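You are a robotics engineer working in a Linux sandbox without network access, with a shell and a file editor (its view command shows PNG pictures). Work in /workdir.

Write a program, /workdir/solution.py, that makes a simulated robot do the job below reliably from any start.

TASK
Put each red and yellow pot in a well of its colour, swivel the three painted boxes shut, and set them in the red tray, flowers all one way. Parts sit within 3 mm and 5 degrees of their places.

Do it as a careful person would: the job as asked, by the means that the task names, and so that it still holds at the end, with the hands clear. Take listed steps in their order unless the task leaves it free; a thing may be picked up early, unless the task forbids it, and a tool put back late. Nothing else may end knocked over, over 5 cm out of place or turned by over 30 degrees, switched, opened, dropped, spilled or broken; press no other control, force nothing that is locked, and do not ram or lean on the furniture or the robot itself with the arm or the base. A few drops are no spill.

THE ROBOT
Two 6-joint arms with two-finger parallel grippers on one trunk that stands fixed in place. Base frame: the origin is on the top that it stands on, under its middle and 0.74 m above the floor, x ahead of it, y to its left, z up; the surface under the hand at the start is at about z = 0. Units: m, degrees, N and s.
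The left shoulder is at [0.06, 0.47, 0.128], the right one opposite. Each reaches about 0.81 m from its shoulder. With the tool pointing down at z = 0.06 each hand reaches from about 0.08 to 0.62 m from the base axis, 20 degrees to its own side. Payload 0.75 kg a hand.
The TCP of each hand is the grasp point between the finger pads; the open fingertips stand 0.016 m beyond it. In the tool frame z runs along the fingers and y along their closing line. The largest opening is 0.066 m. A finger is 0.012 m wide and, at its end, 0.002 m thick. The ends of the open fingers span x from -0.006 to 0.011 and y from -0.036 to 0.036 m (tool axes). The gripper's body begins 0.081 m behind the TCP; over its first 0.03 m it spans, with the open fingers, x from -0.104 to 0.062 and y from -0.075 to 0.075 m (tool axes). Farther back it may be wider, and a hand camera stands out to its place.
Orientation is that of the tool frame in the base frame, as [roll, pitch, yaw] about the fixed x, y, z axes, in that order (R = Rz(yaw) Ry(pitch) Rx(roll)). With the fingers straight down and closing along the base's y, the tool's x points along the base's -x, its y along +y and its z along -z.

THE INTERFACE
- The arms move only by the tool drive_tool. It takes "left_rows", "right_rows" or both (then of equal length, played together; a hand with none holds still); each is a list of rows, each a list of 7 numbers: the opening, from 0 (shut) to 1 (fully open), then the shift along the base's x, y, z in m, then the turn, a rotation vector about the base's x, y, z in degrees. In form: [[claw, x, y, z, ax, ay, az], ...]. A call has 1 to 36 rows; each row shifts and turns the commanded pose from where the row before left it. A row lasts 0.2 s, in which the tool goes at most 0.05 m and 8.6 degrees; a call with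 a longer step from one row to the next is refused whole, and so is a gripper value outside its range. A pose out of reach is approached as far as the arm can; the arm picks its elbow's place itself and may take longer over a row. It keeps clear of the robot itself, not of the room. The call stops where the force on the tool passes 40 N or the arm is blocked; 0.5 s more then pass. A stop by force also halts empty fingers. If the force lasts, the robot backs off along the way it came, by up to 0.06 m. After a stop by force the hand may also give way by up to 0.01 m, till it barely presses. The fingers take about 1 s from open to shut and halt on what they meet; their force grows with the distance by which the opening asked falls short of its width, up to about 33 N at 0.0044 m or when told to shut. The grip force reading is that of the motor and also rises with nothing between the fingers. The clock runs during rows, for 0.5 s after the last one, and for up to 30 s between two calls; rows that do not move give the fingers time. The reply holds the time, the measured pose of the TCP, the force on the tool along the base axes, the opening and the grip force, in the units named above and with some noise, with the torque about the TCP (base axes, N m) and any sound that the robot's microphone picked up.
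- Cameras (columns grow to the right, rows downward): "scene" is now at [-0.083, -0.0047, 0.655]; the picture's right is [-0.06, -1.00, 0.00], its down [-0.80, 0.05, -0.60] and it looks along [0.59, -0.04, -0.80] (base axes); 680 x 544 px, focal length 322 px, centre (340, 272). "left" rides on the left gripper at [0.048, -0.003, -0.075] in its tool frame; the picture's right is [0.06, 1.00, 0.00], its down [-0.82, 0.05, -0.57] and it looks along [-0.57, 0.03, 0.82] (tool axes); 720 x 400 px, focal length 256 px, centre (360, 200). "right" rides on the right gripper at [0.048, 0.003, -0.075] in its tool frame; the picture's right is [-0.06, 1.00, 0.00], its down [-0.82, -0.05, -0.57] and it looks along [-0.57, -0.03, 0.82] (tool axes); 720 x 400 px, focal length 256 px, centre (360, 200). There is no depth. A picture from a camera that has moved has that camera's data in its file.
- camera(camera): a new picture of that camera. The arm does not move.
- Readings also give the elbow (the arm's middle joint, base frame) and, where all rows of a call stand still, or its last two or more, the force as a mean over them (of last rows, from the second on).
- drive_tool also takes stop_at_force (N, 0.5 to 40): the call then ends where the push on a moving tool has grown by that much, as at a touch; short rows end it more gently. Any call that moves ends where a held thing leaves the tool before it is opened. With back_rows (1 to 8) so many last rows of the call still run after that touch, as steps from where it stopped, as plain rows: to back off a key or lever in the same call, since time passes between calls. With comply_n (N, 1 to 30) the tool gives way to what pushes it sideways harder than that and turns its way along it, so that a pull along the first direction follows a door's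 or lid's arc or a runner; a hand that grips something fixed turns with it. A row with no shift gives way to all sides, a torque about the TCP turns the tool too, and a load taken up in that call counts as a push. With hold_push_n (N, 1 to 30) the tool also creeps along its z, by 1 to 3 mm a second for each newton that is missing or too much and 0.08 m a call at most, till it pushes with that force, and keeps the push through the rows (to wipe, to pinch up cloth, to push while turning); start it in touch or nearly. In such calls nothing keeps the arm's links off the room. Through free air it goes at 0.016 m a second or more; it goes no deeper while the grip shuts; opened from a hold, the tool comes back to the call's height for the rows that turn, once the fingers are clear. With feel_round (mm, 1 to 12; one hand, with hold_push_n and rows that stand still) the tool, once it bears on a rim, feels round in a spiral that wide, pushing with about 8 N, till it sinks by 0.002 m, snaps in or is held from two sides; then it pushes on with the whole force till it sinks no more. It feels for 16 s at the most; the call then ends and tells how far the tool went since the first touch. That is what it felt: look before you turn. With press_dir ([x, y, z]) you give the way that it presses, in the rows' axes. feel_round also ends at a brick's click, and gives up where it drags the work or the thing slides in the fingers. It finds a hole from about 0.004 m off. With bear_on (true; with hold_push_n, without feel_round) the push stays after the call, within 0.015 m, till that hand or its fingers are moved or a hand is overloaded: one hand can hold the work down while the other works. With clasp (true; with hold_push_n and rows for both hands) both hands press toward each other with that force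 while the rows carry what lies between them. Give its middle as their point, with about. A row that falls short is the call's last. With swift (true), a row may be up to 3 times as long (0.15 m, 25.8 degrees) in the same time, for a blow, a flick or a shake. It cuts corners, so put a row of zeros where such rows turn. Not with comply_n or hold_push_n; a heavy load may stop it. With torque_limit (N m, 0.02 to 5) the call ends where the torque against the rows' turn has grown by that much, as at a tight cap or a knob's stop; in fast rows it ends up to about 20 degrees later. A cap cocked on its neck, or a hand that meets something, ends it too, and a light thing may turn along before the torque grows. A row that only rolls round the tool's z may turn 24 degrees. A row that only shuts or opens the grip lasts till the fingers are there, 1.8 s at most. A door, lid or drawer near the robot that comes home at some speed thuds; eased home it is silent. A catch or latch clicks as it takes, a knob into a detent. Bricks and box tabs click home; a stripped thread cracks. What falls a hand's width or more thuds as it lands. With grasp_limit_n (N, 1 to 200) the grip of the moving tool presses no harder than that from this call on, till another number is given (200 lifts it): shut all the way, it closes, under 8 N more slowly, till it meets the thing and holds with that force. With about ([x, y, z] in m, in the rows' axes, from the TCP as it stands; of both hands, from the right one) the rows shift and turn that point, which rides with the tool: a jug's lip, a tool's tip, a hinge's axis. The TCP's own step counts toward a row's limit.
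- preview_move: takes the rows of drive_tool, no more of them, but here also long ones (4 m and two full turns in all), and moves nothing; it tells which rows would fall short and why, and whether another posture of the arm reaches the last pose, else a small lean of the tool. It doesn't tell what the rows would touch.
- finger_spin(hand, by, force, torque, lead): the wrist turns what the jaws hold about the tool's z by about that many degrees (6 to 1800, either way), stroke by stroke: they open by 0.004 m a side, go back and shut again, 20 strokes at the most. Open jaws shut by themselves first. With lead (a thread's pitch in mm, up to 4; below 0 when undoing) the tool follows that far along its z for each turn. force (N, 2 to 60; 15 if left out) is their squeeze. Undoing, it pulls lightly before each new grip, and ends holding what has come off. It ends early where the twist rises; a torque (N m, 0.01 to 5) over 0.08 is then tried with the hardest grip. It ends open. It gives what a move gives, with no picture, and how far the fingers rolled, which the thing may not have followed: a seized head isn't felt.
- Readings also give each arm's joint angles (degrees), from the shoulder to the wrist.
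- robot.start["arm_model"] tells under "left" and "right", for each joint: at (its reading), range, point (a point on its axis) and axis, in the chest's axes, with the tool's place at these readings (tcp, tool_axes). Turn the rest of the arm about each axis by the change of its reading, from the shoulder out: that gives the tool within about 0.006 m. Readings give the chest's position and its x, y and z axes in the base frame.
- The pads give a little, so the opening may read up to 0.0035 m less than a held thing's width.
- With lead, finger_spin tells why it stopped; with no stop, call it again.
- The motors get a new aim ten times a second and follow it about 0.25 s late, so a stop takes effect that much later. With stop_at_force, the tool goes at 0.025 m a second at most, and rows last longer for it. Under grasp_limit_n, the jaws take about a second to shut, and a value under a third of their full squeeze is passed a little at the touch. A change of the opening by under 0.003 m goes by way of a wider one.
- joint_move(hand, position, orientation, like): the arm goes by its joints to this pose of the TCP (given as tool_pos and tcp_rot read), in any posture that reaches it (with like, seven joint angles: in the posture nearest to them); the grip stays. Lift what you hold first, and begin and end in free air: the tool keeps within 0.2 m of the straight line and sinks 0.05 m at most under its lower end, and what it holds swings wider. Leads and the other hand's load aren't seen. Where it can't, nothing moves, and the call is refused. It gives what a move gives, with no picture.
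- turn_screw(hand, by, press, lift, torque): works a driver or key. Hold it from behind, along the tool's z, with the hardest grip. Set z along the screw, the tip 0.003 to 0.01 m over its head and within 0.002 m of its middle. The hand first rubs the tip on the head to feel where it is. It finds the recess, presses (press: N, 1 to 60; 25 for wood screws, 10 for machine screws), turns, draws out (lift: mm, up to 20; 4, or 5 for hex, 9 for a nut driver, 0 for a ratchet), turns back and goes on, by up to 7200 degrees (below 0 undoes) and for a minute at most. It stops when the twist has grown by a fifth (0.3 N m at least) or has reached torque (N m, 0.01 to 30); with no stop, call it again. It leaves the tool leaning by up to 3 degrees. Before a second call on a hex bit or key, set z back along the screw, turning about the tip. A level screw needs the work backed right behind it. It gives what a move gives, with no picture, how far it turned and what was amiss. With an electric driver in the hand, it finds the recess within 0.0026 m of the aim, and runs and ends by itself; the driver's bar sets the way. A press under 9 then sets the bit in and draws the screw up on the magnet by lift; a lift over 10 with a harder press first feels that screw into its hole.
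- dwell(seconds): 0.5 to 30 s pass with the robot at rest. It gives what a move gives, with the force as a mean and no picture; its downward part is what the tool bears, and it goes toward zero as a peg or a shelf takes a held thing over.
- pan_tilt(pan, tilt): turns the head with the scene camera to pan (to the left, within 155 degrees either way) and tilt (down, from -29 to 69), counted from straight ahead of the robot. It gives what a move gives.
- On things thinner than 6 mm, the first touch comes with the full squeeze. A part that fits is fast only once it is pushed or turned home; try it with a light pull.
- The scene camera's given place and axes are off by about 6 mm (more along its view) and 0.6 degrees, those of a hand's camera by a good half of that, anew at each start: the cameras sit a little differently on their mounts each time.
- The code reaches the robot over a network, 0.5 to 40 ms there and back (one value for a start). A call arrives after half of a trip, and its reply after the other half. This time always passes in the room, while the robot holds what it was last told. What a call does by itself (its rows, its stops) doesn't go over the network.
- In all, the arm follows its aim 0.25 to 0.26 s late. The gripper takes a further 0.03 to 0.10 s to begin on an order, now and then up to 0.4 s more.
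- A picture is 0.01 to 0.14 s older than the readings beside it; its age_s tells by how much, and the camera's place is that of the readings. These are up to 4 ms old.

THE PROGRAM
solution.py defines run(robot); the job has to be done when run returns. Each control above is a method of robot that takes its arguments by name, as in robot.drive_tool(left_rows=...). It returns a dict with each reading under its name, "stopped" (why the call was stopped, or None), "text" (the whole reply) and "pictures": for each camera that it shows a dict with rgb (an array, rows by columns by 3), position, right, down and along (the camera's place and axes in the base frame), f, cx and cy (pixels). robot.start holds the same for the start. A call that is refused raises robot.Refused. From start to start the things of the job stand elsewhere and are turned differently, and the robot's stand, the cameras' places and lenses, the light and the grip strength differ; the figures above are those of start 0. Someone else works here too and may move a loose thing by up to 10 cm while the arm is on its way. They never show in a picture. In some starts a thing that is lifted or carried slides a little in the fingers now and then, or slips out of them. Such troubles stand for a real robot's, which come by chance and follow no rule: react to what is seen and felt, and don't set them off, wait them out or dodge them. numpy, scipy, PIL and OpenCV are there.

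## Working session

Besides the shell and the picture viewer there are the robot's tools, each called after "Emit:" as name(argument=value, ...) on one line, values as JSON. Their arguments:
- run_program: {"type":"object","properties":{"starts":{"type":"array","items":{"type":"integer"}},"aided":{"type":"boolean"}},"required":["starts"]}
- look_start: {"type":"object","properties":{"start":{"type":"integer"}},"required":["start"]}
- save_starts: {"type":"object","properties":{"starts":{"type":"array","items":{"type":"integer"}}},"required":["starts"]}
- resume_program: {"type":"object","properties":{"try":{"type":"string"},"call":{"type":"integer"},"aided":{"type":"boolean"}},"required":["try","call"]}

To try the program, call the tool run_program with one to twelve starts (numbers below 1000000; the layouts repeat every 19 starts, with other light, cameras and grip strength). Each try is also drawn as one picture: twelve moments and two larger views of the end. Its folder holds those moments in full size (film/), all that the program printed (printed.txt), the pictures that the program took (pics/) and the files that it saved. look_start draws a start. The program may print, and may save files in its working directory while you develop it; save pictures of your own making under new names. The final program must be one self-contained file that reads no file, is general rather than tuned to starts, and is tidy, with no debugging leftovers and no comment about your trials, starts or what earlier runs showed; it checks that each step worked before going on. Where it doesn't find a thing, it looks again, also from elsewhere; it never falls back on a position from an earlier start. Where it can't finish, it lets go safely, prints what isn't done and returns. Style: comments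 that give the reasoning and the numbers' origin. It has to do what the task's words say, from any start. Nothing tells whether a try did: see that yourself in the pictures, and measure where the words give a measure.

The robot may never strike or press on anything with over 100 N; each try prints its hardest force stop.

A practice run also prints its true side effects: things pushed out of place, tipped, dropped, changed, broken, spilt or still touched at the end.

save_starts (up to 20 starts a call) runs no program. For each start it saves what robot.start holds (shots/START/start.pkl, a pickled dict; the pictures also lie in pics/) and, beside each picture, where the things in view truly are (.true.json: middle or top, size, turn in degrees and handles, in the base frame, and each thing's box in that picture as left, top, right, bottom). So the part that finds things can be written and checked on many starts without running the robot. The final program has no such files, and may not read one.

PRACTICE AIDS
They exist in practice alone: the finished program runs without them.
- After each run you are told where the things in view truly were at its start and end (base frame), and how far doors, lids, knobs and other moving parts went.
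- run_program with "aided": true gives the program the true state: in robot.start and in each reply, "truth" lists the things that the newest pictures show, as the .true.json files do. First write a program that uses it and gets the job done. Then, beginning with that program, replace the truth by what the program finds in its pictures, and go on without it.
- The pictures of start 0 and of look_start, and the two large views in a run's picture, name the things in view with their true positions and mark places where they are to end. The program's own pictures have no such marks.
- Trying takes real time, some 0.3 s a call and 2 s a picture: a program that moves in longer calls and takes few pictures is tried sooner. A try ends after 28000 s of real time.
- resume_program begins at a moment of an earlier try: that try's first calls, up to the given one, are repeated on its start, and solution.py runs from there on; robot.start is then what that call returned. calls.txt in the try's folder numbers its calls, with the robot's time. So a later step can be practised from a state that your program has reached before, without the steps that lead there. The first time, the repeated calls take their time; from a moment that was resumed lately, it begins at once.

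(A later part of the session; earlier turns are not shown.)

```bash
cd /workdir/dev; cat survey.py arm.py
```

```text
# ---- Finding things on the table ----

# The table is mapped in cells of 4 mm, as far as the arms reach and the leaflets stand.
CELL = 0.004
MAP_X, MAP_Y = np.arange(-0.06, 0.92, CELL), np.arange(-0.72, 0.72, CELL)
CELLS = np.stack(np.meshgrid(MAP_X, MAP_Y, [0.0], indexing="ij"), -1)[:, :, 0]
LEVEL = 0.02                    # height of one layer of the obstacle map
LEAFLET_LEAN = 0.5              # the leaflets recede by 0.6 m per metre of height; a little less is assumed


def cell_of(points):
    return (np.clip(np.rint((points[..., 0] - MAP_X[0]) / CELL), 0, len(MAP_X) - 1).astype(int),
            np.clip(np.rint((points[..., 1] - MAP_Y[0]) / CELL), 0, len(MAP_Y) - 1).astype(int))


def distance_to(mask):
    return cv2.distanceTransform((~mask).astype(np.uint8), cv2.DIST_L2, 5) * CELL


def find_backdrop(view):
    """Cells behind the foot of a leaflet or the wall: there the table is covered over at least
    0.12 by 0.26 m, which is more than any part of the job covers."""
    covered = (view.labels(view.project(CELLS)) != TABLE) & (CELLS[..., 0] > 0.3)
    size = (int(0.26 / CELL) | 1, int(0.12 / CELL) | 1)
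    core = cv2.blur(covered.astype(np.float32), size) > 0.985
    return covered & (cv2.dilate(core.astype(np.uint8), np.ones(size[::-1], np.uint8)) > 0)


def swept(view):
    """Cells where no pot stands, because it would cover cloth that the picture shows."""
    return cv2.blur((view.labels(view.project(CELLS + [0, 0, POT_H / 2])) == TABLE).astype(np.float32), (5, 5)) > 0.2


def peaks(ratings, spots, apart, count):
    """Indices of the best-rated spots that lie apart from each other."""
    chosen, ratings = [], ratings.copy()
    while len(chosen) < count and len(ratings) and ratings.max() > 0:
        chosen.append(ratings.argmax())
        ratings[np.linalg.norm(spots - spots[chosen[-1]], axis=1) < apart] = 0
    return chosen


def spots_showing(view, allowed, classes, z, radius, share, step):
    """Allowed cells round which, at this height, at least the given share has these colours."""
    shown = among(view.labels(view.project(CELLS + [0, 0, z])), classes).astype(np.float32)
    good = allowed & (cv2.blur(shown, (int(2 * radius / CELL) | 1,) * 2) >= share)
    return CELLS[::step, ::step][good[::step, ::step]]


def polish(view, thing, radius, turn_range):
    """The best-rated place and turn near those of the thing, and that rating."""
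    spots = grid(thing.at, radius, radius / 4, thing.at[2])
    turns = np.linspace(-turn_range, turn_range, 7 if turn_range else 1)
    ratings, yaws = search(view, thing.probes(view.fringe()), spots, thing.yaw + turns)
    best = ratings > ratings.max() - 0.02
    return thing.moved(spots[best].mean(0), yaws[best].mean()), ratings.max()


def likely(view, thing, radius, turn_range, count):
    """Several well-rated places and turns near those of the thing, as (rating, thing), the best first."""
    spots = grid(thing.at, radius, 0.004, thing.at[2])
    turns = [0.0] if thing.round else np.linspace(-turn_range, turn_range, 5 + 2 * int(turn_range / 0.1))
    ratings, yaws = search(view, thing.probes(view.fringe()), spots, thing.yaw + np.array(turns))
    return [(ratings[k], thing.moved(spots[k], yaws[k])) for k in peaks(ratings, spots, 0.006, count)]


def settle(view, thing):
    """The thing with its edges fitted to the scene picture, and the share of them that fit."""
    def pose(x):
        return view.axes @ rz(x[2]), view.axes @ (np.r_[x[:2], thing.at[2]] - view.place), x[3]

    fit = Fit(view, thing.edges, pose, np.r_[thing.at[:2], thing.yaw, thing.lid],
              np.diag([0.004, 0.004, 0.08, 0.1]) ** 2, (3, 2, 1.5, 1.5))
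    return thing.moved(np.r_[fit.x[:2], thing.at[2]], wrap(fit.x[2]), fit.x[3]), fit.share


def find_boxes(view, allowed, lids, count):
    """Up to so many boxes, with their lids near one of these angles. Colours propose them and edges confirm them;
    the limits allow for a box that is a third hidden."""
    near_wood = among(view.labels(view.project(CELLS + [0, 0, BOX_TOP])), PALE).astype(np.float32)
    allowed = allowed & (cv2.blur(near_wood, (15, 15)) > 0.12)
    spots = spots_showing(view, allowed, set(VISIBLE) - {TABLE}, BOX_TOP, 0.014, 0.75, 2)
    found = []
    for lid in lids if len(spots) else []:
        ratings, yaws = search(view, box_probes(lid, view.fringe()), spots, np.radians(np.arange(0, 360, 7.5)))
        for k in peaks(ratings, spots, 0.03, 7):
            box, _ = polish(view, Box(spots[k], yaws[k], lid), 0.006, 0.1)
            box, rating = polish(view, box, 0.003, 0.04)
            if rating > 0.62:
                box, box.share = settle(view, box.facing(view))
                box.rating = rating
                # A lid alone passes for a shut box, so an open one is credited with its larger area.
                if box.share > 0.42:
                    found.append(((rating - 0.5) * box.share * (1 + np.clip(box.lid, 0, 1.2)), box))
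    boxes = []
    for _, box in sorted(found, key=lambda pair: -pair[0]):
        middles = np.array([block[0] for block in box.blocks()])
        if len(boxes) < count and all(gap_to(other.blocks(), middles).min() > 0.012 for other in boxes):
            boxes.append(box)
    return boxes


def find_tray(view, allowed):
    """The tray, or None. It is the only large red thing, so a weak rating will do."""
    spots = spots_showing(view, allowed, (RED,), TRAY_TOP, 0.08, 0.08, 2)
    if not len(spots):
        return None
    ratings, yaws = search(view, tray_probes(view.fringe()), spots, np.radians(np.arange(-90, 90, 5)))
    tray, rating = polish(view, Tray(spots[ratings.argmax()], yaws[ratings.argmax()]), 0.008, 0.06)
    return settle(view, tray)[0] if rating > 0.45 else None


def find_pots(view, allowed, colour):
    """Everything that looks like a pot of this colour, the likeliest first."""
    spots = spots_showing(view, allowed, (colour,), POT_H / 2, 0.012, 0.2, 1)
    pots = []
    for k in peaks(rate(view, pot_probes(colour), spots, 0.0), spots, 0.026, 8):
        pot, rating = polish(view, Pot(spots[k], colour), 0.004, 0.0)
        pot, pot.share = settle(view, pot)
        pot.rating = rating
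        if rating > 0.3:
            pots.append(pot)
    return sorted(pots, key=lambda pot: -pot.rating)


def gap_to(blocks, points):
    """Distance of each point from the nearest block; below zero inside one."""
    gap = np.full(points.shape[:-1], 1.0)
    for middle, yaw, half, rounding, top in blocks:
        beyond = np.abs((points[..., :2] - middle[:2]) @ rz(yaw)[:2, :2]) - half
        flat = np.hypot(*np.moveaxis(np.maximum(beyond, 0), -1, 0)) + np.minimum(beyond.max(-1), 0) - rounding
        gap = np.minimum(gap, np.maximum(flat, points[..., 2] - top))
    return gap
# ---- The arms ----

DOWN = np.diag([-1.0, 1.0, -1.0])       # the tool pointing down, its camera looking toward +x
FULL_OPENING = 0.066
HAND_LENGTH = 0.216                     # from the fingertips back to the wrist's centre, in the arm model
STRETCH = 0.606                         # from the shoulder to the wrist with the elbow straight, likewise

# A joint stays put until its aim is this far away: its friction over its stiffness, as the readings show it.
PLAY = np.radians([0.28, 0.52, 0.45, 0.12, 0.12, 0.22])
# Gravity bends the joints by so much for each metre that the wrist stands out from the shoulder, likewise.
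DROOP = np.radians([0.0, 2.9, 0.7, 0.0, -0.8, 0.0])
# What the calibrated arm model leaves open of the hand's height and tilts: 0.7 mm and a third of a degree.
SCATTER = np.diag([0.0007, 0.006, 0.006]) ** 2
# Far from where it was calibrated, the model may be off by some 4 mm more in height.
NEW_POSTURE = np.diag(0.004 ** 2 * (np.arange(12) == 8))


class Trouble(Exception):
    """A step did not work out; the caller lets go safely and looks at the table afresh."""


def attitude(yaw, lean=0.0):
    """Tool rotation: the camera looks toward yaw, and the fingers lean that way from the vertical."""
    return rz(yaw) @ turn([0.0, -lean, 0.0]) @ DOWN


def heading(R):
    """The yaw of a hand or a thing, read from its y axis, which stays level when a hand leans."""
    return np.arctan2(-R[0, 1], R[1, 1])


def raised(pose, by):
    return pose[0] + by * UP, pose[1]


class Arm:
    """One arm. Its poses are (point between the fingertips, tool rotation), corrected by what the camera taught."""

    def __init__(self, robot, side):
        self.robot, self.side = robot, side
        self.sign = 1.0 if side == "left" else -1.0
        self.chain = Chain(robot.start["arm_model"][side], np.array(robot.start["chest position"]))
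        self.read(robot.start)
        self.claw = self.opening
        # The hand starts out commanded straight down, and hangs a little below that.
        p, R = self.chain.forward(self.q)
        self.aim = self.chain.inverse(p + 0.004 * UP, attitude(heading(R)) if R[2, 2] < -0.998 else R, self.q)
        self.sag = self.aim - self.q + self.droop(self.q)       # how far the joints rest from their aim, droop aside
        self.forget()
        view = View(robot.start["pictures"][side])
        self.optics = view.axes @ R
        self.mount = locate_mount(view, R.T @ (view.place - p), self.optics, self.opening)
        self.load, self.hold = None, None       # the thing held, and its (R, t) from the fingertips in the tool's axes
        self.parked = False

    def forget(self):
        """Start afresh with what the hand's camera is to teach."""
        self.calibrated, self.setbacks = False, 0
        # Unknown errors of the readings: six joint zeros, then a shift and a turn in the tool's frame.
        # The task gives their effect: some millimetres and 2 to 6 degrees at the fingertips.
        self.error = np.zeros(12)
        self.doubt = np.diag(np.r_[np.radians([0.6, 0.6, 0.6, 2.5, 2.5, 3.0]), [0.002] * 3, [0.007] * 3] ** 2)
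        # The arm's base turn and shift against the scene camera's map, which is itself off by 6 mm and 0.6 degrees.
        self.shift, self.map_doubt = np.zeros(3), np.diag([0.025, 0.008, 0.008]) ** 2

    def read(self, reply):
        """The tool's pose is read more finely than the joints, so they are worked out from it."""
        rough = np.radians(np.array(reply[self.side + "_joint angles"])[[0, 1, 3, 4, 5, 6]])
        R = Rotation.from_euler("xyz", reply[self.side + "_tcp_rot"], degrees=True).as_matrix()
        q = self.chain.inverse(np.array(reply[self.side + "_tool_pos"]), R, rough)
        self.q = rough if q is None else q
        self.opening = reply[self.side + "_opening"]

    def pose(self):
        p, R = self.chain.forward(self.q + self.error[:6])
        return p + R @ (TIP + self.error[6:9]) + self.shift, R @ turn(self.error[9:])

    def solve(self, pose, near=None):
        """Joint readings for a pose, or None if it lies beyond the joints' ranges."""
        R = pose[1] @ turn(-self.error[9:])
        if near is None:
            bearing = self.polar(pose[0])[0]
            near = np.array([-self.sign * bearing, 0.3, 1.5, 0.0, 1.3, self.sign * wrap(heading(R) - bearing)])
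        q = self.chain.inverse(pose[0] - self.shift - R @ (TIP + self.error[6:9]), R, near + self.error[:6])
        if q is None:
            return None
        q = q - self.error[:6]
        margin = np.radians([3, 3, 7, 3, 3, 3])         # a nearly straight elbow cannot be steered finely
        inside = ((q > self.chain.range[:, 0] + margin) & (q < self.chain.range[:, 1] - margin)).all()
        return q if inside and q[4] > 0.2 else None     # a straight wrist would have to flip over

    def angles(self, poses):
        """Joint readings along a way that starts where the arm is, or None."""
        angles = [self.q]
        for pose in poses:
            angles.append(self.solve(pose, angles[-1]))
            if angles[-1] is None:
                return None
        return angles[1:]

    def polar(self, point):
        """Bearing and distance from the shoulder, seen from above."""
        d = point[..., :2] - self.chain.shoulder[:2]
        return np.arctan2(d[..., 1], d[..., 0]), np.linalg.norm(d, axis=-1)

    def stretch(self, tips, turns):
        """Distance from the shoulder to the wrist for these poses."""
        return np.linalg.norm(tips - self.shift - HAND_LENGTH * turns[..., 2] - self.chain.shoulder, axis=-1)

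    def droop(self, q):
        p, R = self.chain.forward(q)
        return DROOP * self.polar(p + (TIP_Z - HAND_LENGTH) * R[:, 2])[1]

    def aim_for(self, q):
        """The aim under which the joints come to rest at q."""
        return q + self.sag - self.droop(q)

    def line(self, a, b, pace, bow=(0.0, 0.0)):
        """Poses from a to b, one for each row, easing in and out. The way runs round the shoulder (its middle
        shifted in bearing and radius by bow), and the wrist turns the way that its range allows."""
        ends = []
        for p, R in (a, b):
            bearing, radius = self.polar(p)
            yaw = bearing + wrap(heading(R) - bearing)
            ends.append(np.r_[bearing, radius, p[2], yaw, rotvec(rz(-yaw) @ R @ DOWN)])
        change = ends[1] - ends[0]
        span = np.abs(change[:3]) + np.pi * np.abs(np.r_[bow, 0.0])
        length = np.linalg.norm(span * [max(ends[0][1], ends[1][1]), 1.0, 1.0])
        count = int(np.ceil(1.3 * max(length / pace, np.linalg.norm(change[3:]) / 0.135, 0.01)))
        even, poses = np.arange(1, count + 1) / count, []
        for s in even - 0.28 * np.sin(2 * np.pi * even) / (2 * np.pi):
            bearing, radius, z, yaw, *tilt = ends[0] + s * change
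            bearing, radius = (bearing, radius) + np.sin(np.pi * s) * np.array(bow)
            flat = self.chain.shoulder[:2] + radius * np.array([np.cos(bearing), np.sin(bearing)])
            poses.append((np.r_[flat, z], rz(yaw) @ turn(tilt) @ DOWN))
        return poses

    def rows(self, aims):
        """drive_tool rows that lead the joints' aim through these angles; a row allows 0.05 m and 8.6 degrees."""
        rows, (p, R) = [], self.chain.forward(self.aim)
        for aim in aims:
            p2, R2 = self.chain.forward(aim)
            shift, spin = p2 - p, np.degrees(rotvec(R2 @ R.T))
            parts = int(max(np.linalg.norm(shift) / 0.049, np.linalg.norm(spin) / 8.5)) + 1
            rows += [[float(v) for v in np.r_[min(self.claw / FULL_OPENING, 1.0), shift / parts, spin / parts]]] * parts
            p, R = p2, R2
        self.aim = aims[-1]
        return rows

    def send(self, rows):
        """Play the rows; raises Trouble if the arm is stopped or loses its load."""
        self.parked = False
        rows = dev_sabotage(self, rows)  # DEV
        for first in range(0, len(rows), 36):
            reply = self.robot.drive_tool(**{self.side + "_rows": rows[first:first + 36]})
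            self.read(reply)
            stop = reply["stopped"] or ("out of reach" if "out of reach" in reply["text"] else None)
            if stop:
                self.aim = self.aim_for(self.q)     # the command ended somewhere unknown, close to where the arm is
                log("STOP", self.side, reply["text"][:400].replace("\n", " | "), self.opening)  # DEV
            if self.load and (stop or self.opening < 0.02):
                self.read(self.robot.dwell(seconds=1.0))        # time for empty fingers to shut
                if not self.holding():
                    load, self.load = self.load, None
                    raise Trouble("the %s slipped out of the %s hand" % (load.name, self.side))
            if stop:
                raise Trouble("the %s arm was stopped: %s" % (self.side, stop))

    def holding(self):
        """The pads give by up to 3.5 mm; a wider reading means that the thing sits askew."""
        return -0.006 < self.opening - self.load.width < 0.003

    def jaws(self, opening):
        self.claw = opening
        self.send(self.rows([self.aim]))

    def drive(self, poses, free=True):
        """Go through the poses. Every joint's aim leads by its play, and is centred again at the end,
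        so that the arm does not creep. A free move also shows how far the joints sag."""
        angles, aims, last, lead = self.angles(poses), [], self.q, np.zeros(6)
        if angles is None:
            raise Trouble("the %s arm cannot reach a pose" % self.side)
        for q in angles:
            moved = np.abs(q - last) > np.radians(0.04)
            lead = np.where(moved, PLAY * np.sign(q - last), lead)
            last = np.where(moved, q, last)
            aims.append(self.aim_for(last) + lead)
        far = np.abs(last - self.q).max() > 0.2
        self.send(self.rows(aims + [aims[-1], aims[-1] - lead]))
        log("  drive %d" % len(poses), (self.pose()[0] - poses[-1][0]) * 1000, np.degrees(last - self.q), "sag", np.degrees(self.sag))  # DEV
        if free:
            # After a long way the miss is mostly a change of sag; after a short one it is mostly chance.
            self.sag = self.sag + (0.8 if far else 0.35) * np.clip(last - self.q, -0.03, 0.03)

    def go(self, pose, pace=0.02, free=True):
        self.drive(self.line(self.pose(), pose, pace), free)

    def trim(self, pose, tolerance):
        """Bring the fingertips within the tolerance of a pose close by. The big joints jump by 2 mm
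        once they move at all, so the last millimetres are made by tilting the wrist."""
        for _ in range(4):
            tip, R = self.pose()
            miss, twist = pose[0] - tip, wrap(heading(pose[1]) - heading(R))
            miss[:2] += self.slope()[:2] * miss[2]       # as it will be after a dip to that height
            tilt = np.linalg.norm(rotvec(rz(twist) @ R @ pose[1].T))
            if abs(miss[2]) > 0.0022 or np.linalg.norm(miss[:2]) > 0.0035 or tilt > 0.025:
                self.go(pose, 0.008)
            elif max(np.linalg.norm(miss[:2]), abs(twist) * BOX_HALF[0]) > tolerance:
                lever = HAND_LENGTH * R[:, 2]
                swing = np.cross(lever, miss * [1, 1, 0]) / HAND_LENGTH ** 2
                self.drive([(tip + np.cross(swing, lever), rz(twist) @ turn(swing) @ R)])
            else:
                break

    def slope(self):
        """The fingertips' way per metre of descent if the shoulder alone moves."""
        way = np.cross(self.chain.jacobian(self.q + self.error[:6])[3:, 1], self.pose()[0] - self.chain.shoulder)
        return way / -way[2]

    def dip(self, z):
        """Down to this height by the shoulder alone. A straight line strays by 2 mm, as the joints break loose
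        one after another; the arc of one joint cannot stray."""
        step = (z - self.pose()[0][2]) / self.chain.jacobian(self.q + self.error[:6])[2, 1]
        aims = np.tile(self.aim, (6, 1))
        aims[:, 1] = self.aim_for(self.q)[1] + np.sign(step) * PLAY[1] + step * np.array([0.2, 0.4, 0.6, 0.8, 1.0, 1.0])
        before = self.q  # DEV
        self.send(self.rows(aims))
        log("dip", np.degrees(self.q - before), "%.1f" % np.degrees(step))  # DEV

    def points(self):
        """The outside of the hand and of what it holds, from the fingertips in the tool's axes."""
        points = hand_points(max(self.opening, self.claw))
        if self.load:
            points = np.vstack([points, self.load.skin() @ self.hold[0].T + self.hold[1]])
        return points

    def see(self):
        """A picture with the fingers and their load blanked out. It also shows how the load sits."""
        tip, R = self.pose()
        picture = self.robot.camera(camera=self.side)["pictures"][self.side]
        view = View(picture, tip + R @ (self.mount - TIP), self.optics @ R.T)
        dev_picture(self, view, picture)  # DEV
        for side in (-1, 1):
            view.hide(view.pixel((finger_outline(self.opening, side) - self.mount) @ self.optics.T), 4)
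        if self.load:
            self.follow_load(view)
            for solid in self.load.solids():
                pixels = view.pixel((solid @ self.hold[0].T + self.hold[1] + TIP - self.mount) @ self.optics.T)
                view.hide(pixels[hull(pixels)], 3)
        return view

    def follow_load(self, view):
        """A held thing can slide along the pads and pivot between them, but hardly move otherwise."""
        def held(x):
            return turn(x[3:6]) @ self.hold[0], turn(x[3:6]) @ self.hold[1] + x[:3]

        def pose(x):
            R, t = held(x)
            return self.optics @ R, self.optics @ (t + TIP - self.mount), x[6]

        guess = np.r_[np.zeros(6), self.load.lid]
        spread = np.diag([0.004, 0.0008, 0.004, 0.06 if self.load.round else 0.012, 0.12, 0.01, 0.02]) ** 2
        # The wide search finds a load that has slid, but may also catch on the painted ring behind a pot.
        fits = [Fit(view, self.load.edges, pose, guess, spread, wide + (6, 4, 2.5, 2)) for wide in ((), (24, 16, 10))]
        fit = max(fits, key=lambda fit: fit.merit - fit.surprise)
        dev_fit("hold " + self.load.name, view, self.load.edges, pose, fit, fit.x * [1000, 1000, 1000, 57.3, 57.3, 57.3, 57.3])  # DEV
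        if fit.share > 0.4:
            self.hold, self.load.lid = held(fit.x), fit.x[6]

    def measure(self, view, guesses, level, again=False):
        """The thing as this picture shows it near the best of the guesses, or None. If it stands level, its size
        and slant in the picture also tell the hand's true height and tilt, which refines the arm's errors.
        When it is seen again, a few edges will do, and what they leave open stays as it was guessed."""
        tip, R = self.pose()
        effect = np.c_[self.chain.jacobian(self.q + self.error[:6]), block_diag(R, R)][2:5]

        def pose(x, z):
            """x holds the thing's x, y, yaw and lid, then the errors of the hand's height and tilts."""
            correction = turn([x[5], x[6], 0.0])
            axes = view.axes @ correction.T
            place = tip + x[4] * UP + correction @ (view.place - tip)
            return axes @ rz(x[2]), axes @ (np.r_[x[:2], z] - place), x[3]

        def attempt(thing, doubt):
            expected = effect @ doubt @ effect.T + SCATTER if level else np.diag([0.008, 0.12, 0.12]) ** 2
            spread = block_diag(np.diag([0.008, 0.008, thing.yaw_spread, 0.06]) ** 2, expected)
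            guess = np.r_[thing.at[:2], thing.yaw, thing.lid, 0.0, 0.0, 0.0]
            fit = Fit(view, thing.edges, functools.partial(pose, z=thing.at[2]), guess, spread, (12, 8, 5, 3, 2))
            # What is less likely has to fit clearly better.
            handicap = thing.handicap + 0.12 * fit.sought * (doubt is not self.doubt)
            return fit.merit - handicap, fit, thing, doubt, expected

        attempts = [attempt(thing, self.doubt) for thing in guesses]
        if level and max(fit.share for _, fit, *_ in attempts[:2]) < 0.88:
            attempts += [attempt(thing, self.doubt + NEW_POSTURE) for thing in guesses]
        _, fit, thing, doubt, expected = max(attempts, key=lambda entry: entry[0])
        # If only parallel edges have caught, the thing may lie anywhere along them: seek the edges that run across.
        variances, ways = np.linalg.eigh(fit.covariance[:2, :2])
        if not again and fit.found and variances[1] > 0.004 ** 2:
            places = [np.r_[fit.x[:2] + step * ways[:, 1], thing.at[2]] for step in np.arange(-0.024, 0.025, 0.004)]
            slid = [attempt(thing.moved(place, *fit.x[2:4]), doubt) for place in places]
            attempts += [entry for entry in slid if np.trace(entry[1].covariance[:2, :2]) < 0.0015 ** 2]
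            _, fit, thing, doubt, expected = max(attempts, key=lambda entry: entry[0])
            log("  slid")  # DEV
        dev_fit(thing.name + "-Q" * getattr(thing, "quarters", 0) + "-L" * (doubt is not self.doubt), view, thing.edges, functools.partial(pose, z=thing.at[2]), fit, np.r_[fit.x * [1000, 1000, 57.3, 57.3, 1000, 57.3, 57.3], np.sqrt(np.diag(fit.covariance))[:3] * [1000, 1000, 57.3]])  # DEV
        if fit.share < thing.least_share or fit.found < (8 if again else 15):
            return None
        # A Kalman step on the arm's errors. The larger the correction, the better the fit has to be.
        if level and not thing.round and fit.found >= 25 and fit.share > 0.65 + 20 * abs(fit.x[4]):
            gain = doubt @ effect.T @ np.linalg.inv(expected)
            self.error = self.error + gain @ fit.x[4:]
            self.doubt = doubt - gain @ (expected - fit.covariance[4:, 4:]) @ gain.T
            self.relocate(view)
        turned, at, lid = fit.pose
        seen = thing.moved(view.place + view.axes.T @ at, heading(view.axes.T @ turned), lid)
        seen.turn = view.axes.T @ turned
        seen.share = fit.share  # DEV
        return seen

    def relocate(self, view):
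        """Give the view the camera's place according to what is now known of the arm."""
        tip, R = self.pose()
        view.place, view.axes = tip + R @ (self.mount - TIP), self.optics @ R.T

    def register(self, view, seen, known):
        """Draw the arm's idea of the table toward the scene camera's, by a thing that both have seen,
        so that obstacles are where the map has them. Returns the thing seen, in the new terms."""
        effect = np.c_[np.cross(self.chain.axes[0], seen.at - self.chain.shoulder)[:2], np.eye(2)]
        self.map_doubt = self.map_doubt + np.diag([0.0, 0.002, 0.002]) ** 2     # the two maps differ in scale too
        expected, miss = effect @ self.map_doubt @ effect.T + np.eye(2) * 0.0025 ** 2, (known.at - seen.at)[:2]
        if miss @ np.linalg.solve(expected, miss) > 3.5 ** 2:                    # it has been moved meanwhile
            return seen
        gain = self.map_doubt @ effect.T @ np.linalg.inv(expected)
        change, place, axes = gain @ miss, view.place, view.axes
        self.error[0] += change[0]
        self.shift[:2] += change[1:]
        self.map_doubt = self.map_doubt - gain @ effect @ self.map_doubt
        self.relocate(view)
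        swing = view.axes.T @ axes
        seen.at, seen.turn = view.place + swing @ (seen.at - place), swing @ seen.turn
        seen.yaw = heading(seen.turn)
        return seen
```

```bash
cd /workdir/dev; cat table.py plan.py
```

```text
# ---- What is known of the table ----

SHOULDER = (0.06, 0.47)     # of the left arm, from the task; the right one is opposite


def robot_blocks():
    """The head's pole with its foot, and each arm's turret with its plate, as the cameras show them."""
    def post(x, y, radius, top):
        return np.array([x, y, 0.0]), 0.0, np.zeros(2), radius, top

    turrets = [post(SHOULDER[0], side * SHOULDER[1], radius, top)
               for side in (-1, 1) for radius, top in ((0.115, 0.016), (0.1, 0.19))]
    return [post(0, 0, 0.052, 0.06), post(0, 0, 0.035, 1.0)] + turrets


class Table:
    """Where the things of the job stand, and how much room the others leave, as the scene camera last saw it."""

    def __init__(self):
        self.boxes, self.pots, self.tray = [], [], None
        self.unseen = []            # boxes that are known but were not found this time
        self.doubtful = []          # blobs that may be partly hidden pots
        self.spotted = []           # pots that a hand's camera found and the scene camera may not see
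        self.toppled = []           # pots that a hand's camera found not to stand upright
        self.mishaps = []           # places where a load was lost or put down in an unknown way
        self.strangers = None       # the doubtful blobs of the first survey
        self.searched = np.zeros(CELLS.shape[:2], bool)     # cells that a hand's camera has searched for pots
        self.clear = np.ones((1, len(MAP_X), len(MAP_Y)), np.float32)       # distance from clutter, layer by layer
        self.allowed = None         # cells where a part of the job can stand
        self.unswept = None         # cells where the scene camera cannot rule a pot out
        self.inland = None          # distance of each cell from the table's edge

    def things(self):
        return self.boxes + self.pots + ([self.tray] if self.tray else [])

    def wanted(self, colour):
        """How many wells of this colour are still empty."""
        return 3 - sum(box.filled[colour] for box in self.boxes + self.unseen)

    def note(self, pot, seen):
        """Keep in mind how a close look showed a pot to lie; None if it has been taken away."""
        self.toppled = [other for other in self.toppled if other.apart(pot) > 0.02]
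        if seen and seen.quarters:
            self.toppled.append(seen.moved(pot.at))

    def guises(self, thing):
        """Other ways in which a pot may lie at its place. The lamp's nut and beads could pass for toppled pots,
        so these count only near a mishap, and not where something has stood from the start."""
        if not (thing.round and any(np.linalg.norm(place - thing.at) < 0.25 for place in self.mishaps)
                and thing.clear_of(self.strangers, 0.03)):
            return []
        return [Pot(thing.at, thing.colour, quarters) for quarters in (0, 2)] + [
            Pot(thing.at, thing.colour, 1, yaw) for yaw in np.radians(np.arange(0, 360, 22.5))]

    def survey(self, view):
        backdrop = find_backdrop(view)
        self.allowed = (distance_to(backdrop) > 0.012) & (gap_to(robot_blocks(), CELLS) > 0.005)
        self.survey_boxes(view, self.survey_tray(view))
        if self.tray:
            self.tray.hide_in(view, 1)
        self.survey_pots(view)
        if self.strangers is None:
            self.strangers = self.doubtful
        self.unswept = ~swept(view)
        for thing in self.things():
            thing.hide_in(view, 3)
        self.map_clutter(view, backdrop)

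    def survey_tray(self, view):
        """Finds the tray, and returns the boxes that were left in its pockets and whose lids still show there."""
        before, self.tray = self.tray, find_tray(view, self.allowed)
        if not (before and self.tray):
            return []
        self.tray.yaw = wrap(self.tray.yaw + np.pi * (np.cos(self.tray.yaw - before.yaw) < 0))
        lid = np.vstack([along(rectangle(BOX_HALF - inset, LID_TOP), 0.008)[0] for inset in (0.004, 0.010)])
        stayed = []
        for box in self.boxes:
            there = box.following(before, self.tray)
            shows = among(view.labels(view.project(there.world(lid))), PALE).mean() > 0.7
            if box.pocket is not None and box.shut and shows:
                stayed.append(box)
                box.at, box.yaw = there.at, there.yaw
        return stayed

    def survey_boxes(self, view, stayed):
        """Finds the other boxes: first with their lids as last seen, and failing that with lids at any angle."""
        for box in stayed:
            box.hide_in(view, 1)
        known, count = [box for box in self.boxes + self.unseen if box not in stayed], 3 - len(stayed)
        lids = {round(max(box.lid, 0.0) * 5) / 5 for box in known} or {LID_OPEN}
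        found = find_boxes(view, self.allowed, lids, count) if count else []
        if len(found) < count or any(box.rating < 0.82 for box in found):
            found = find_boxes(view, self.allowed, np.radians([0, 12, 25, 40, 55, 70, 85, 100, 115, 130]), count)
        # What close looks have shown of a box goes over to the one found that has changed least from it.
        slots = known + [None] * (count - len(known))
        order = min(itertools.permutations(slots), key=lambda order: sum(
            0.2 if old is None else box.apart(old) + 0.05 * abs(box.lid - old.lid) for box, old in zip(found, order)))
        for box, old in zip(found, order):
            if old:
                box.filled, box.checked, box.shut = old.filled, old.checked, old.shut and box.lid < 0.15
                if box.shut:
                    box.lid = 0.0
            box.hide_in(view, 1)
            self.relate(box)
        self.boxes, self.unseen = stayed + found, [old for old in order[len(found):] if old]

    def relate(self, box):
        """Notes whether a box lies on the tray, or in a pocket, which then places it better than the picture does."""
        if self.tray:
            box.on_tray = gap_to(self.tray.blocks(), box.world(prism(BOX_HALF, 0.0, 0.0))).min() < -0.008
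            for index in range(3):
                off = np.linalg.norm((self.tray.pocket(index) - box.at)[:2])
                if off < 0.012 and abs(np.sin(box.yaw - self.tray.yaw)) < 0.15:
                    box.pocket, box.at = index, self.tray.pocket(index)
                    box.yaw = wrap(self.tray.yaw + np.pi * (np.cos(box.yaw - self.tray.yaw) < 0))
        if box.on_tray and box.pocket is None:
            box.at[2] = TRAY_TOP - 0.004

    def survey_pots(self, view):
        """Finds the pots. One that only a hand's camera saw is kept until bare cloth shows at its place."""
        self.pots, self.doubtful = [], []
        self.spotted = [pot for pot in self.spotted
                        if (view.labels(view.project(pot.world(ring(0.008, POT_H / 2, 8)))) == TABLE).mean() < 0.7]
        for colour in WELL_X:
            blobs = find_pots(view, self.allowed, colour)
            # The lamp's brass nut is the nearest look-alike, but it cannot match both a pot's disc and its outline.
            sure = [pot for pot in blobs if pot.rating > (0.75 if pot.rating + pot.share > 1.64 else 0.95)]
            sure += [pot for pot in self.spotted if pot.colour == colour and pot.clear_of(sure, 0.025)]
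            for pot in sure:
                self.pots.append(next((other.moved(pot.at) for other in self.toppled if pot.apart(other) < 0.02), pot))
            self.doubtful += [pot for pot in blobs if pot.clear_of(sure, 0.025)]

    def missing(self, colour):
        """How many pots of this colour are still to be found."""
        return self.wanted(colour) - sum(pot.colour == colour for pot in self.pots)

    def hiding_place(self):
        """The likeliest place that is left for a missing pot, or None: a blob of its colour or a patch of table that
        no camera has seen, best by a box or by a mishap."""
        bodies = [block for thing in self.things() for block in thing.blocks()[:1]] + robot_blocks()
        hidden = self.unswept & self.allowed & (gap_to(bodies, CELLS) > 0.013) & (self.clear[0] > 0.008)
        size = cv2.blur((hidden & ~self.searched).astype(np.float32), (7, 7))
        for blob in self.doubtful:
            if self.missing(blob.colour) > 0:
                hidden[cell_of(blob.at)], size[cell_of(blob.at)] = True, 1.0 + blob.rating
        reach = np.hypot(CELLS[..., 0] - SHOULDER[0], np.abs(CELLS[..., 1]) - SHOULDER[1])
        suspects = self.boxes + [Pot(place, RED) for place in self.mishaps]
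        away = gap_to([block for thing in suspects for block in thing.blocks()], CELLS)
        merit = np.where(hidden & ~self.searched & (size > 0.08) & (reach < 0.66) & (CELLS[..., 0] > 0.0),
                         size - 15 * np.maximum(away, 0), -np.inf)
        return CELLS[np.unravel_index(merit.argmax(), merit.shape)] if merit.max() > -np.inf else None

    def map_clutter(self, view, backdrop):
        """For each layer, the distance to whatever else hides the table. Such a thing may stand as tall as the
        picture allows, except that the leaflets lean back. Dark pixels are the robot itself or shadows."""
        def strange(z):
            return among(view.labels(view.project(CELLS + z * UP)), (OTHER, WOOD, RED, YELLOW, WHITE))

        cloth = np.argwhere(view.labels(view.project(CELLS)) == TABLE)[:, ::-1].astype(np.int32)
        on_table = cv2.fillConvexPoly(np.zeros(backdrop.shape, np.uint8), cv2.convexHull(cloth), 1) > 0
        self.inland = distance_to(~on_table)
        solid = strange(0.0) & on_table & ~backdrop & (CELLS[..., 0] > 0.0) & (gap_to(robot_blocks(), CELLS) > 0.02)
        solid = cv2.morphologyEx(solid.astype(np.uint8), cv2.MORPH_OPEN, np.ones((3, 3), np.uint8)) > 0
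        behind_foot = np.cumsum(backdrop, 0) * CELL
        layers = []
        for z in np.arange(0, 0.3, LEVEL):
            solid &= strange(z)
            layers.append(distance_to(solid | (backdrop & (behind_foot > LEAFLET_LEAN * z))))
        self.clear = np.minimum(np.array(layers + [np.ones_like(layers[0])]), 1.0)

    def blocks(self, without=()):
        return robot_blocks() + [block for thing in self.things() if thing not in without for block in thing.blocks()]

    def room(self, points, blocks):
        """Distance of each point from the nearest obstacle."""
        layer = np.clip(points[..., 2] / LEVEL, 0, len(self.clear) - 1).astype(int)
        return np.minimum(self.clear[(layer,) + cell_of(points)], gap_to(blocks, points))
# ---- Planning ----

HOVER = 0.06            # the first look is from this far above a grip, where a whole box is in view
SHUT = np.radians(2.0)  # a lid counts as shut within this; the task allows 5 degrees
YAWS = np.radians(np.arange(0, 360, 15))
# Where the closed fingers bear on an opened lid: 75 mm from the pivot, at the lid's middle height.
PUSH = np.array([0.030, BOX_HALF[1] + 0.007, 0.030])


class Grip:
    """How a hand takes a thing: the point that its axis passes through, its yaw from the thing's, its lean,
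    its opening on the way down, and its lean on letting go. Grips of one family carry the thing alike."""

    def __init__(self, point, yaw, lean, opening, cost, family, release=None):
        self.point, self.yaw, self.lean, self.opening = np.array(point), yaw, np.radians(lean), opening
        self.release = self.lean if release is None else np.radians(release)
        self.cost, self.family = cost + 0.012 * abs(lean), family

    def pose(self, thing, lean=None):
        R = attitude(thing.yaw + self.yaw, self.lean if lean is None else lean)
        return thing.world(self.point) + 0.0035 * R[:, 2], R        # the pads reach past the point


# A pot is held round its belly, from any side. A box is held across its width, above the tray's rim
# and best a little toward the camera, which then sees the near end and the tray beyond it.
POT_GRIPS = [Grip((0, 0, POT_H / 2), yaw, lean, opening, cost, lean)
             for yaw in YAWS for lean in (0, 12, 24, 34) for opening, cost in ((0.048, 0.0), (0.041, 0.25))]
# To turn a pot, the hand leans both ways as far as its body stays 20 mm clear of the table. A lying pot
# rights itself from 30 degrees on, so a smaller lean will do where room is short.
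INVERTED_GRIPS = [Grip((0, 0, POT_H / 2), yaw, lean, 0.048, 0.0, (yaw, lean), release)
                  for yaw in YAWS for lean, release in ((-35, 50), (46, -38))]
LYING_GRIPS = [Grip((0, 0, POT_R), yaw, lean, 0.052, cost, (yaw, lean), release)
               for yaw, lean, release, cost in ((0.0, -38, 46, 0.0), (0.0, -15, 46, 0.5),
                                                (np.pi, 50, -35, 0.0), (np.pi, 25, -35, 0.5))]
BOX_GRIPS = [Grip((x * np.cos(yaw), 0, z), yaw, lean, opening, a + b + c, (yaw, lean))
             for yaw in (0.0, np.pi) for lean in (0, 10, -10, 20, -20, 32, -32)
             for x, a in ((-0.014, 0.0), (0.0, 0.1), (0.014, 0.15), (-0.028, 0.3))
             for z, b in ((0.0175, 0.0), (0.0235, 0.3)) for opening, c in ((0.063, 0.0), (0.056, 0.2))]


class Move:
    """An arm takes a thing to a target, which may be given relative to an anchor: a box or the tray."""

    def __init__(self, merit, arm, thing, grip, target, anchor):
        self.merit, self.arm, self.thing, self.grip, self.target, self.anchor = merit, arm, thing, grip, target, anchor


def push_path(box, yaw, lean):
    """Poses of the closed fingers, from beside the lid round its arc. The box turns along by
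    about a seventh of the way, so the arc goes on beyond shut."""
    R = attitude(yaw, lean)
    angles = np.linspace(box.lid, -0.08 - 0.07 * box.lid, 4 + int(box.lid / 0.11))
    points = [swivel(PUSH + [0, 0.012, 0], box.lid)] + [swivel(PUSH, angle) for angle in angles]
    return [(box.world(point) + 0.008 * R[:, 2], R) for point in points]


def sweep(lid):
    """Points that a lid and the fingers behind it pass through in shutting."""
    rim = np.array([(0.052, -0.025), (0.052, 0.0), (0.052, 0.025), (0.0, 0.025), (0.03, 0.05)])
    rim = np.c_[rim, np.full(len(rim), BOX_TOP + 0.003)]
    return np.vstack([swivel(rim, angle) for angle in np.linspace(-0.3, lid, 3 + int(max(lid, 0) / 0.2))])


class Planner:
    """Chooses the hand, grip and places that leave the most room."""

    def __init__(self, table, arms):
        self.table, self.arms = table, arms
        self.snags = []         # (arm, pose) where a step failed; a new try keeps away from them

    def merits(self, arm, poses, openings, blocks):
        """1 for a pose with room and reach to spare, less for tight ones, minus infinity for impossible ones."""
        tips, turns = np.array([p for p, _ in poses]), np.array([R for _, R in poses])
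        yaws = np.arctan2(-turns[:, 0, 1], turns[:, 1, 1])
        twist = np.abs(wrap(yaws - arm.polar(tips)[0]))
        stretch = arm.stretch(tips + HOVER * UP, turns)
        # The scene camera misplaces things by up to 15 mm; the hand must still reach them then.
        possible = (stretch < STRETCH - 0.018) & (twist < 2.75)
        room = np.zeros(len(poses))
        if possible.any():
            hands = np.array([hand_points(opening) for opening in np.broadcast_to(openings, len(poses))[possible]])
            hands = tips[possible, None] + hands @ turns[possible].transpose(0, 2, 1)
            room[possible] = self.table.room(hands, blocks).min(1)
        merit = np.minimum(room / 0.014, 1.0) - 8 * np.maximum(stretch - 0.55, 0) - 0.04 * twist
        for other, (tip, R) in self.snags:
            if other is arm:
                near = np.linalg.norm((tips - tip)[:, :2], axis=1) < 0.04
                merit -= 0.4 * (near & (np.abs(wrap(yaws - heading(R))) < 0.4))
        return np.where(room > 0.003, merit, -np.inf)

    @staticmethod
    def first_reachable(arm, merits, poses):
        """The best pose that the arm reaches with its wrist well bent, so that it gets there without flipping over."""
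        for k in np.argsort(-merits)[:12]:
            if merits[k] == -np.inf:
                break
            angles = [arm.solve(raised(poses[k], by)) for by in (0.0, HOVER)]
            if all(q is not None and abs(q[3]) < 1.3 and q[4] > 0.35 for q in angles):
                return k
        return None

    def grips(self, arm, thing, grips=None):
        """The best grip of each family, with its merit."""
        grips = grips or (POT_GRIPS if thing.round else BOX_GRIPS)
        poses = [grip.pose(thing) for grip in grips]
        blocks = self.table.blocks([thing, self.table.tray] if thing.on_tray else [thing])
        merits = self.merits(arm, poses, [grip.opening for grip in grips], blocks) - [grip.cost for grip in grips]
        best = []
        for family in dict.fromkeys(grip.family for grip in grips):
            k = self.first_reachable(arm, np.where([grip.family == family for grip in grips], merits, -np.inf), poses)
            if k is not None:
                best.append((merits[k], grips[k]))
        return best

    def move(self, arm, thing, grips, targets, anchor=None):
        """The best move to one of the targets, given as (cost, the thing as it shall stand), or None."""
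        blocks = self.table.blocks([thing, anchor]) + (anchor.blocks()[1:] if anchor else [])
        best = None
        for merit, grip in sorted(grips, key=lambda pair: -pair[0]) if targets else []:
            if best and best.merit >= merit + 1:
                break
            poses = [grip.pose(target, grip.release) for _, target in targets]
            merits = merit + self.merits(arm, poses, thing.width + 0.007, blocks) - [cost for cost, _ in targets]
            k = self.first_reachable(arm, merits, poses)
            if k is not None and (best is None or merits[k] > best.merit):
                best = Move(merits[k], arm, thing, grip, targets[k][1], anchor)
        return best

    def into_well(self, arm, pot, grips, box):
        """The pot's foot, which stands 5 mm out of the fingers, ends 2.5 mm down the well. The camera sees
        the box best along its length."""
        mouth = box.well(pot.colour, BOX_TOP - 0.0025)
        moves = []
        for merit, grip in grips:
            targets = [(0.15 * abs(np.sin(yaw)), pot.moved(mouth, box.yaw + yaw - grip.yaw)) for yaw in YAWS]
            moves.append(self.move(arm, pot, [(merit, grip)], targets, box))
        return best_of(moves)

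    def into_pocket(self, arm, box, grips):
        """The middle pocket comes first, as on the leaflet; the first box sets the flowers' direction."""
        tray = self.table.tray
        placed = [other for other in self.table.boxes if other is not box and other.pocket is not None]
        yaws = [yaw for yaw in (tray.yaw, tray.yaw + np.pi)
                if all(np.cos(yaw - other.yaw) > 0 for other in placed if other.seated)]
        free = [index for index in range(3) if all(other.pocket != index for other in placed)]
        targets = [(0.0 if index == 1 else 0.3, box.moved(tray.pocket(index), yaw)) for index in free for yaw in yaws]
        return self.move(arm, box, grips, targets, tray)

    def free_places(self, thing, arms, near=None, wanted=0.05, vacate=False):
        """Free places for a thing within easy reach of these arms, as targets, the best first.
        Unless it is to vacate its present place, that counts as free too."""
        blocks = self.table.blocks([] if vacate else [thing])
        low, high = (self.table.room(CELLS + z * UP, blocks) for z in (0.0, BOX_TOP + 0.003))
        spots = CELLS[::4, ::4].reshape(-1, 3)
        reach = np.array([arm.polar(spots)[1] for arm in arms])
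        # Ahead of the shoulders and between them, where the parked arms hide nothing, and well in from the edge.
        good = (spots[:, 0] > 0.07) & (np.abs(spots[:, 1]) < SHOULDER[1]) & (self.table.inland[cell_of(spots)] > 0.08)
        good &= (reach.max(0) < 0.565) & (reach.min(0) > 0.2)
        spots, reach = spots[good], reach.max(0)[good]
        near = thing.at if near is None else near
        yaws = [0.0] if thing.round else thing.yaw + YAWS
        costs = []
        for yaw in yaws:
            room = low[cell_of(spots[:, None] + thing.skin() @ rz(yaw).T)].min(1)
            if thing.lid > 0.2:
                room = np.minimum(room, 0.012 + high[cell_of(spots[:, None] + sweep(thing.lid) @ rz(yaw).T)].min(1)
                                  + 1.0 * (not thing.filled[RED] or not thing.filled[YELLOW]))
            costs.append(np.where(room > 0.018, 25 * np.maximum(wanted - room, 0) + np.linalg.norm(spots - near, axis=1)
                                  + 6 * np.maximum(reach - 0.51, 0) + 0.05 * abs(wrap(yaw - thing.yaw)), np.inf))
        costs, places = np.array(costs), []
        while len(places) < 40 and costs.min() < np.inf:
            row, k = np.unravel_index(costs.argmin(), costs.shape)
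            places.append((costs[row, k], thing.moved(spots[k], yaws[row])))
            alike = np.abs(wrap(np.array(yaws) - yaws[row])) < 0.3
            costs[np.ix_(alike, np.linalg.norm(spots - spots[k], axis=1) < 0.025)] = np.inf
        return places

    def aside(self, thing, usable=lambda arm, place: True, vacate=False):
        """A move to a free place that passes the test for some arm: the same one or, failing that, the other.
        With None for the place, the test tells whether that arm can use any place at all."""
        grips = {arm: self.grips(arm, thing) for arm in self.arms}
        for hand_over in (False, True):
            moves = []
            for arm in (arm for arm in self.arms if grips[arm]):
                taker = self.arms[1 - self.arms.index(arm)] if hand_over else arm
                if not usable(taker, None):
                    continue
                for cost, place in self.free_places(thing, {arm, taker}, vacate=vacate):
                    turns = [(cost, place.moved(place.at, yaw)) for yaw in YAWS] if thing.round else [(cost, place)]
                    move = self.move(arm, thing, grips[arm], turns)
                    if move and self.supposing(thing, place, lambda: usable(taker, place)):
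                        moves.append(move)
                        if sum(other.arm is arm for other in moves) >= 3:
                            break
            if moves:
                return best_of(moves)
        return None

    def turn_up(self, arm, pot):
        """A quarter turn that ends at a roomy place, where the next one can start."""
        grips = self.grips(arm, pot, LYING_GRIPS if pot.quarters == 1 else INVERTED_GRIPS)
        grips = sorted(grips, key=lambda pair: -pair[0])[:4]
        targets = [(cost, Pot(place.at, pot.colour, pot.quarters - 1, yaw))
                   for cost, place in self.free_places(pot, [arm], wanted=0.09)[:8] for yaw in YAWS] if grips else []
        return self.move(arm, pot, grips, targets)

    def look_down(self, thing, height):
        """The best (arm, pose) with the fingertips at this height from which a box or the tray lies across
        the picture, above the fingers, or None."""
        options, across = [], np.sin if thing is self.table.tray else np.cos
        for arm in self.arms:
            bearing, radius = arm.polar(thing.at)
            tip = thing.at + height * UP - max(radius - 0.645 + height, 0.0) * rz(bearing)[:, 0]
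            turns = [(yaw, lean) for yaw in thing.yaw + YAWS[::2] for lean in (0.0, 0.25)]
            back = 0.4 * (height - 0.085)       # the camera looks ahead past the fingertips
            poses = [(tip - (back + 0.06 * lean) * rz(yaw)[:, 0], attitude(yaw, lean)) for yaw, lean in turns]
            costs = [0.2 * abs(across(yaw - thing.yaw)) + lean for yaw, lean in turns]
            merits = self.merits(arm, poses, FULL_OPENING, self.table.blocks()) - costs
            k = self.first_reachable(arm, merits, poses)
            if k is not None:
                options.append((merits[k], arm, poses[k]))
        return max(options, key=lambda option: option[0])[1:] if options else None

    def look_at(self, spot):
        """The (arm, pose) from which most of a pot at this spot would show past the boxes, or None."""
        pot = ring(0.012, POT_H / 2, 8) + spot
        views = list(itertools.product(YAWS, (0.0, 0.06, 0.12, 0.17), (0.055, 0.08)))
        poses = [(spot + z * UP - back * rz(yaw)[:, 0], attitude(yaw, 0.25 * (back > 0.1))) for yaw, back, z in views]
        options = []
        for arm in self.arms:
            rays = np.array([tip + R @ (arm.mount - TIP) for tip, R in poses])[:, None] - pot
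            blocked = np.zeros(rays.shape[:2], bool)
            for z in (0.012, 0.019, BOX_TOP, 0.03, LID_TOP):
                crossings = (pot + rays * (z - POT_H / 2) / rays[..., 2:]) * [1, 1, 0]
                blocked |= gap_to([box.blocks()[int(z > BOX_TOP)] for box in self.table.boxes], crossings) < 0.002
            costs = 2 * blocked.mean(1) + [back for _, back, _ in views]
            merits = self.merits(arm, poses, FULL_OPENING, self.table.blocks()) - costs
            k = self.first_reachable(arm, merits, poses)
            if k is not None:
                options.append((merits[k], arm, poses[k]))
        return max(options, key=lambda option: option[0])[1:] if options else None

    def supposing(self, thing, place, question):
        """The answer to a question if the thing stood at that place."""
        things = self.table.pots if thing.round else self.table.boxes
        index = things.index(thing)
        things[index], place.pocket, place.on_tray = place, None, False
        try:
            return question()
        finally:
            things[index] = thing

    def push(self, arm, box):
        """The best (merit, arm, yaw, lean) to push a lid shut with, or None."""
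        blocks = self.table.blocks([box])
        if self.table.room(box.world(sweep(box.lid)), blocks).min() < 0.008:
            return None
        yaws, options = arm.polar(box.at)[0] + np.radians([0, 45, -45, 90, -90, 135, -135]), []
        for yaw, lean in itertools.product(yaws, np.radians([0, 15, 30])):
            path = push_path(box, yaw, lean)
            poses = path[:1] + path[1::2] + path[-1:]
            options.append((self.merits(arm, poses, 0.0, blocks).min() - 0.6 * lean, arm, yaw, lean, poses))
        for merit, arm, yaw, lean, poses in sorted(options, key=lambda option: -option[0])[:4]:
            if merit > -np.inf and all(arm.solve(pose) is not None for pose in poses):
                return merit, arm, yaw, lean
        return None


def best_of(moves):
    return max(filter(None, moves), key=lambda move: move.merit, default=None)
```

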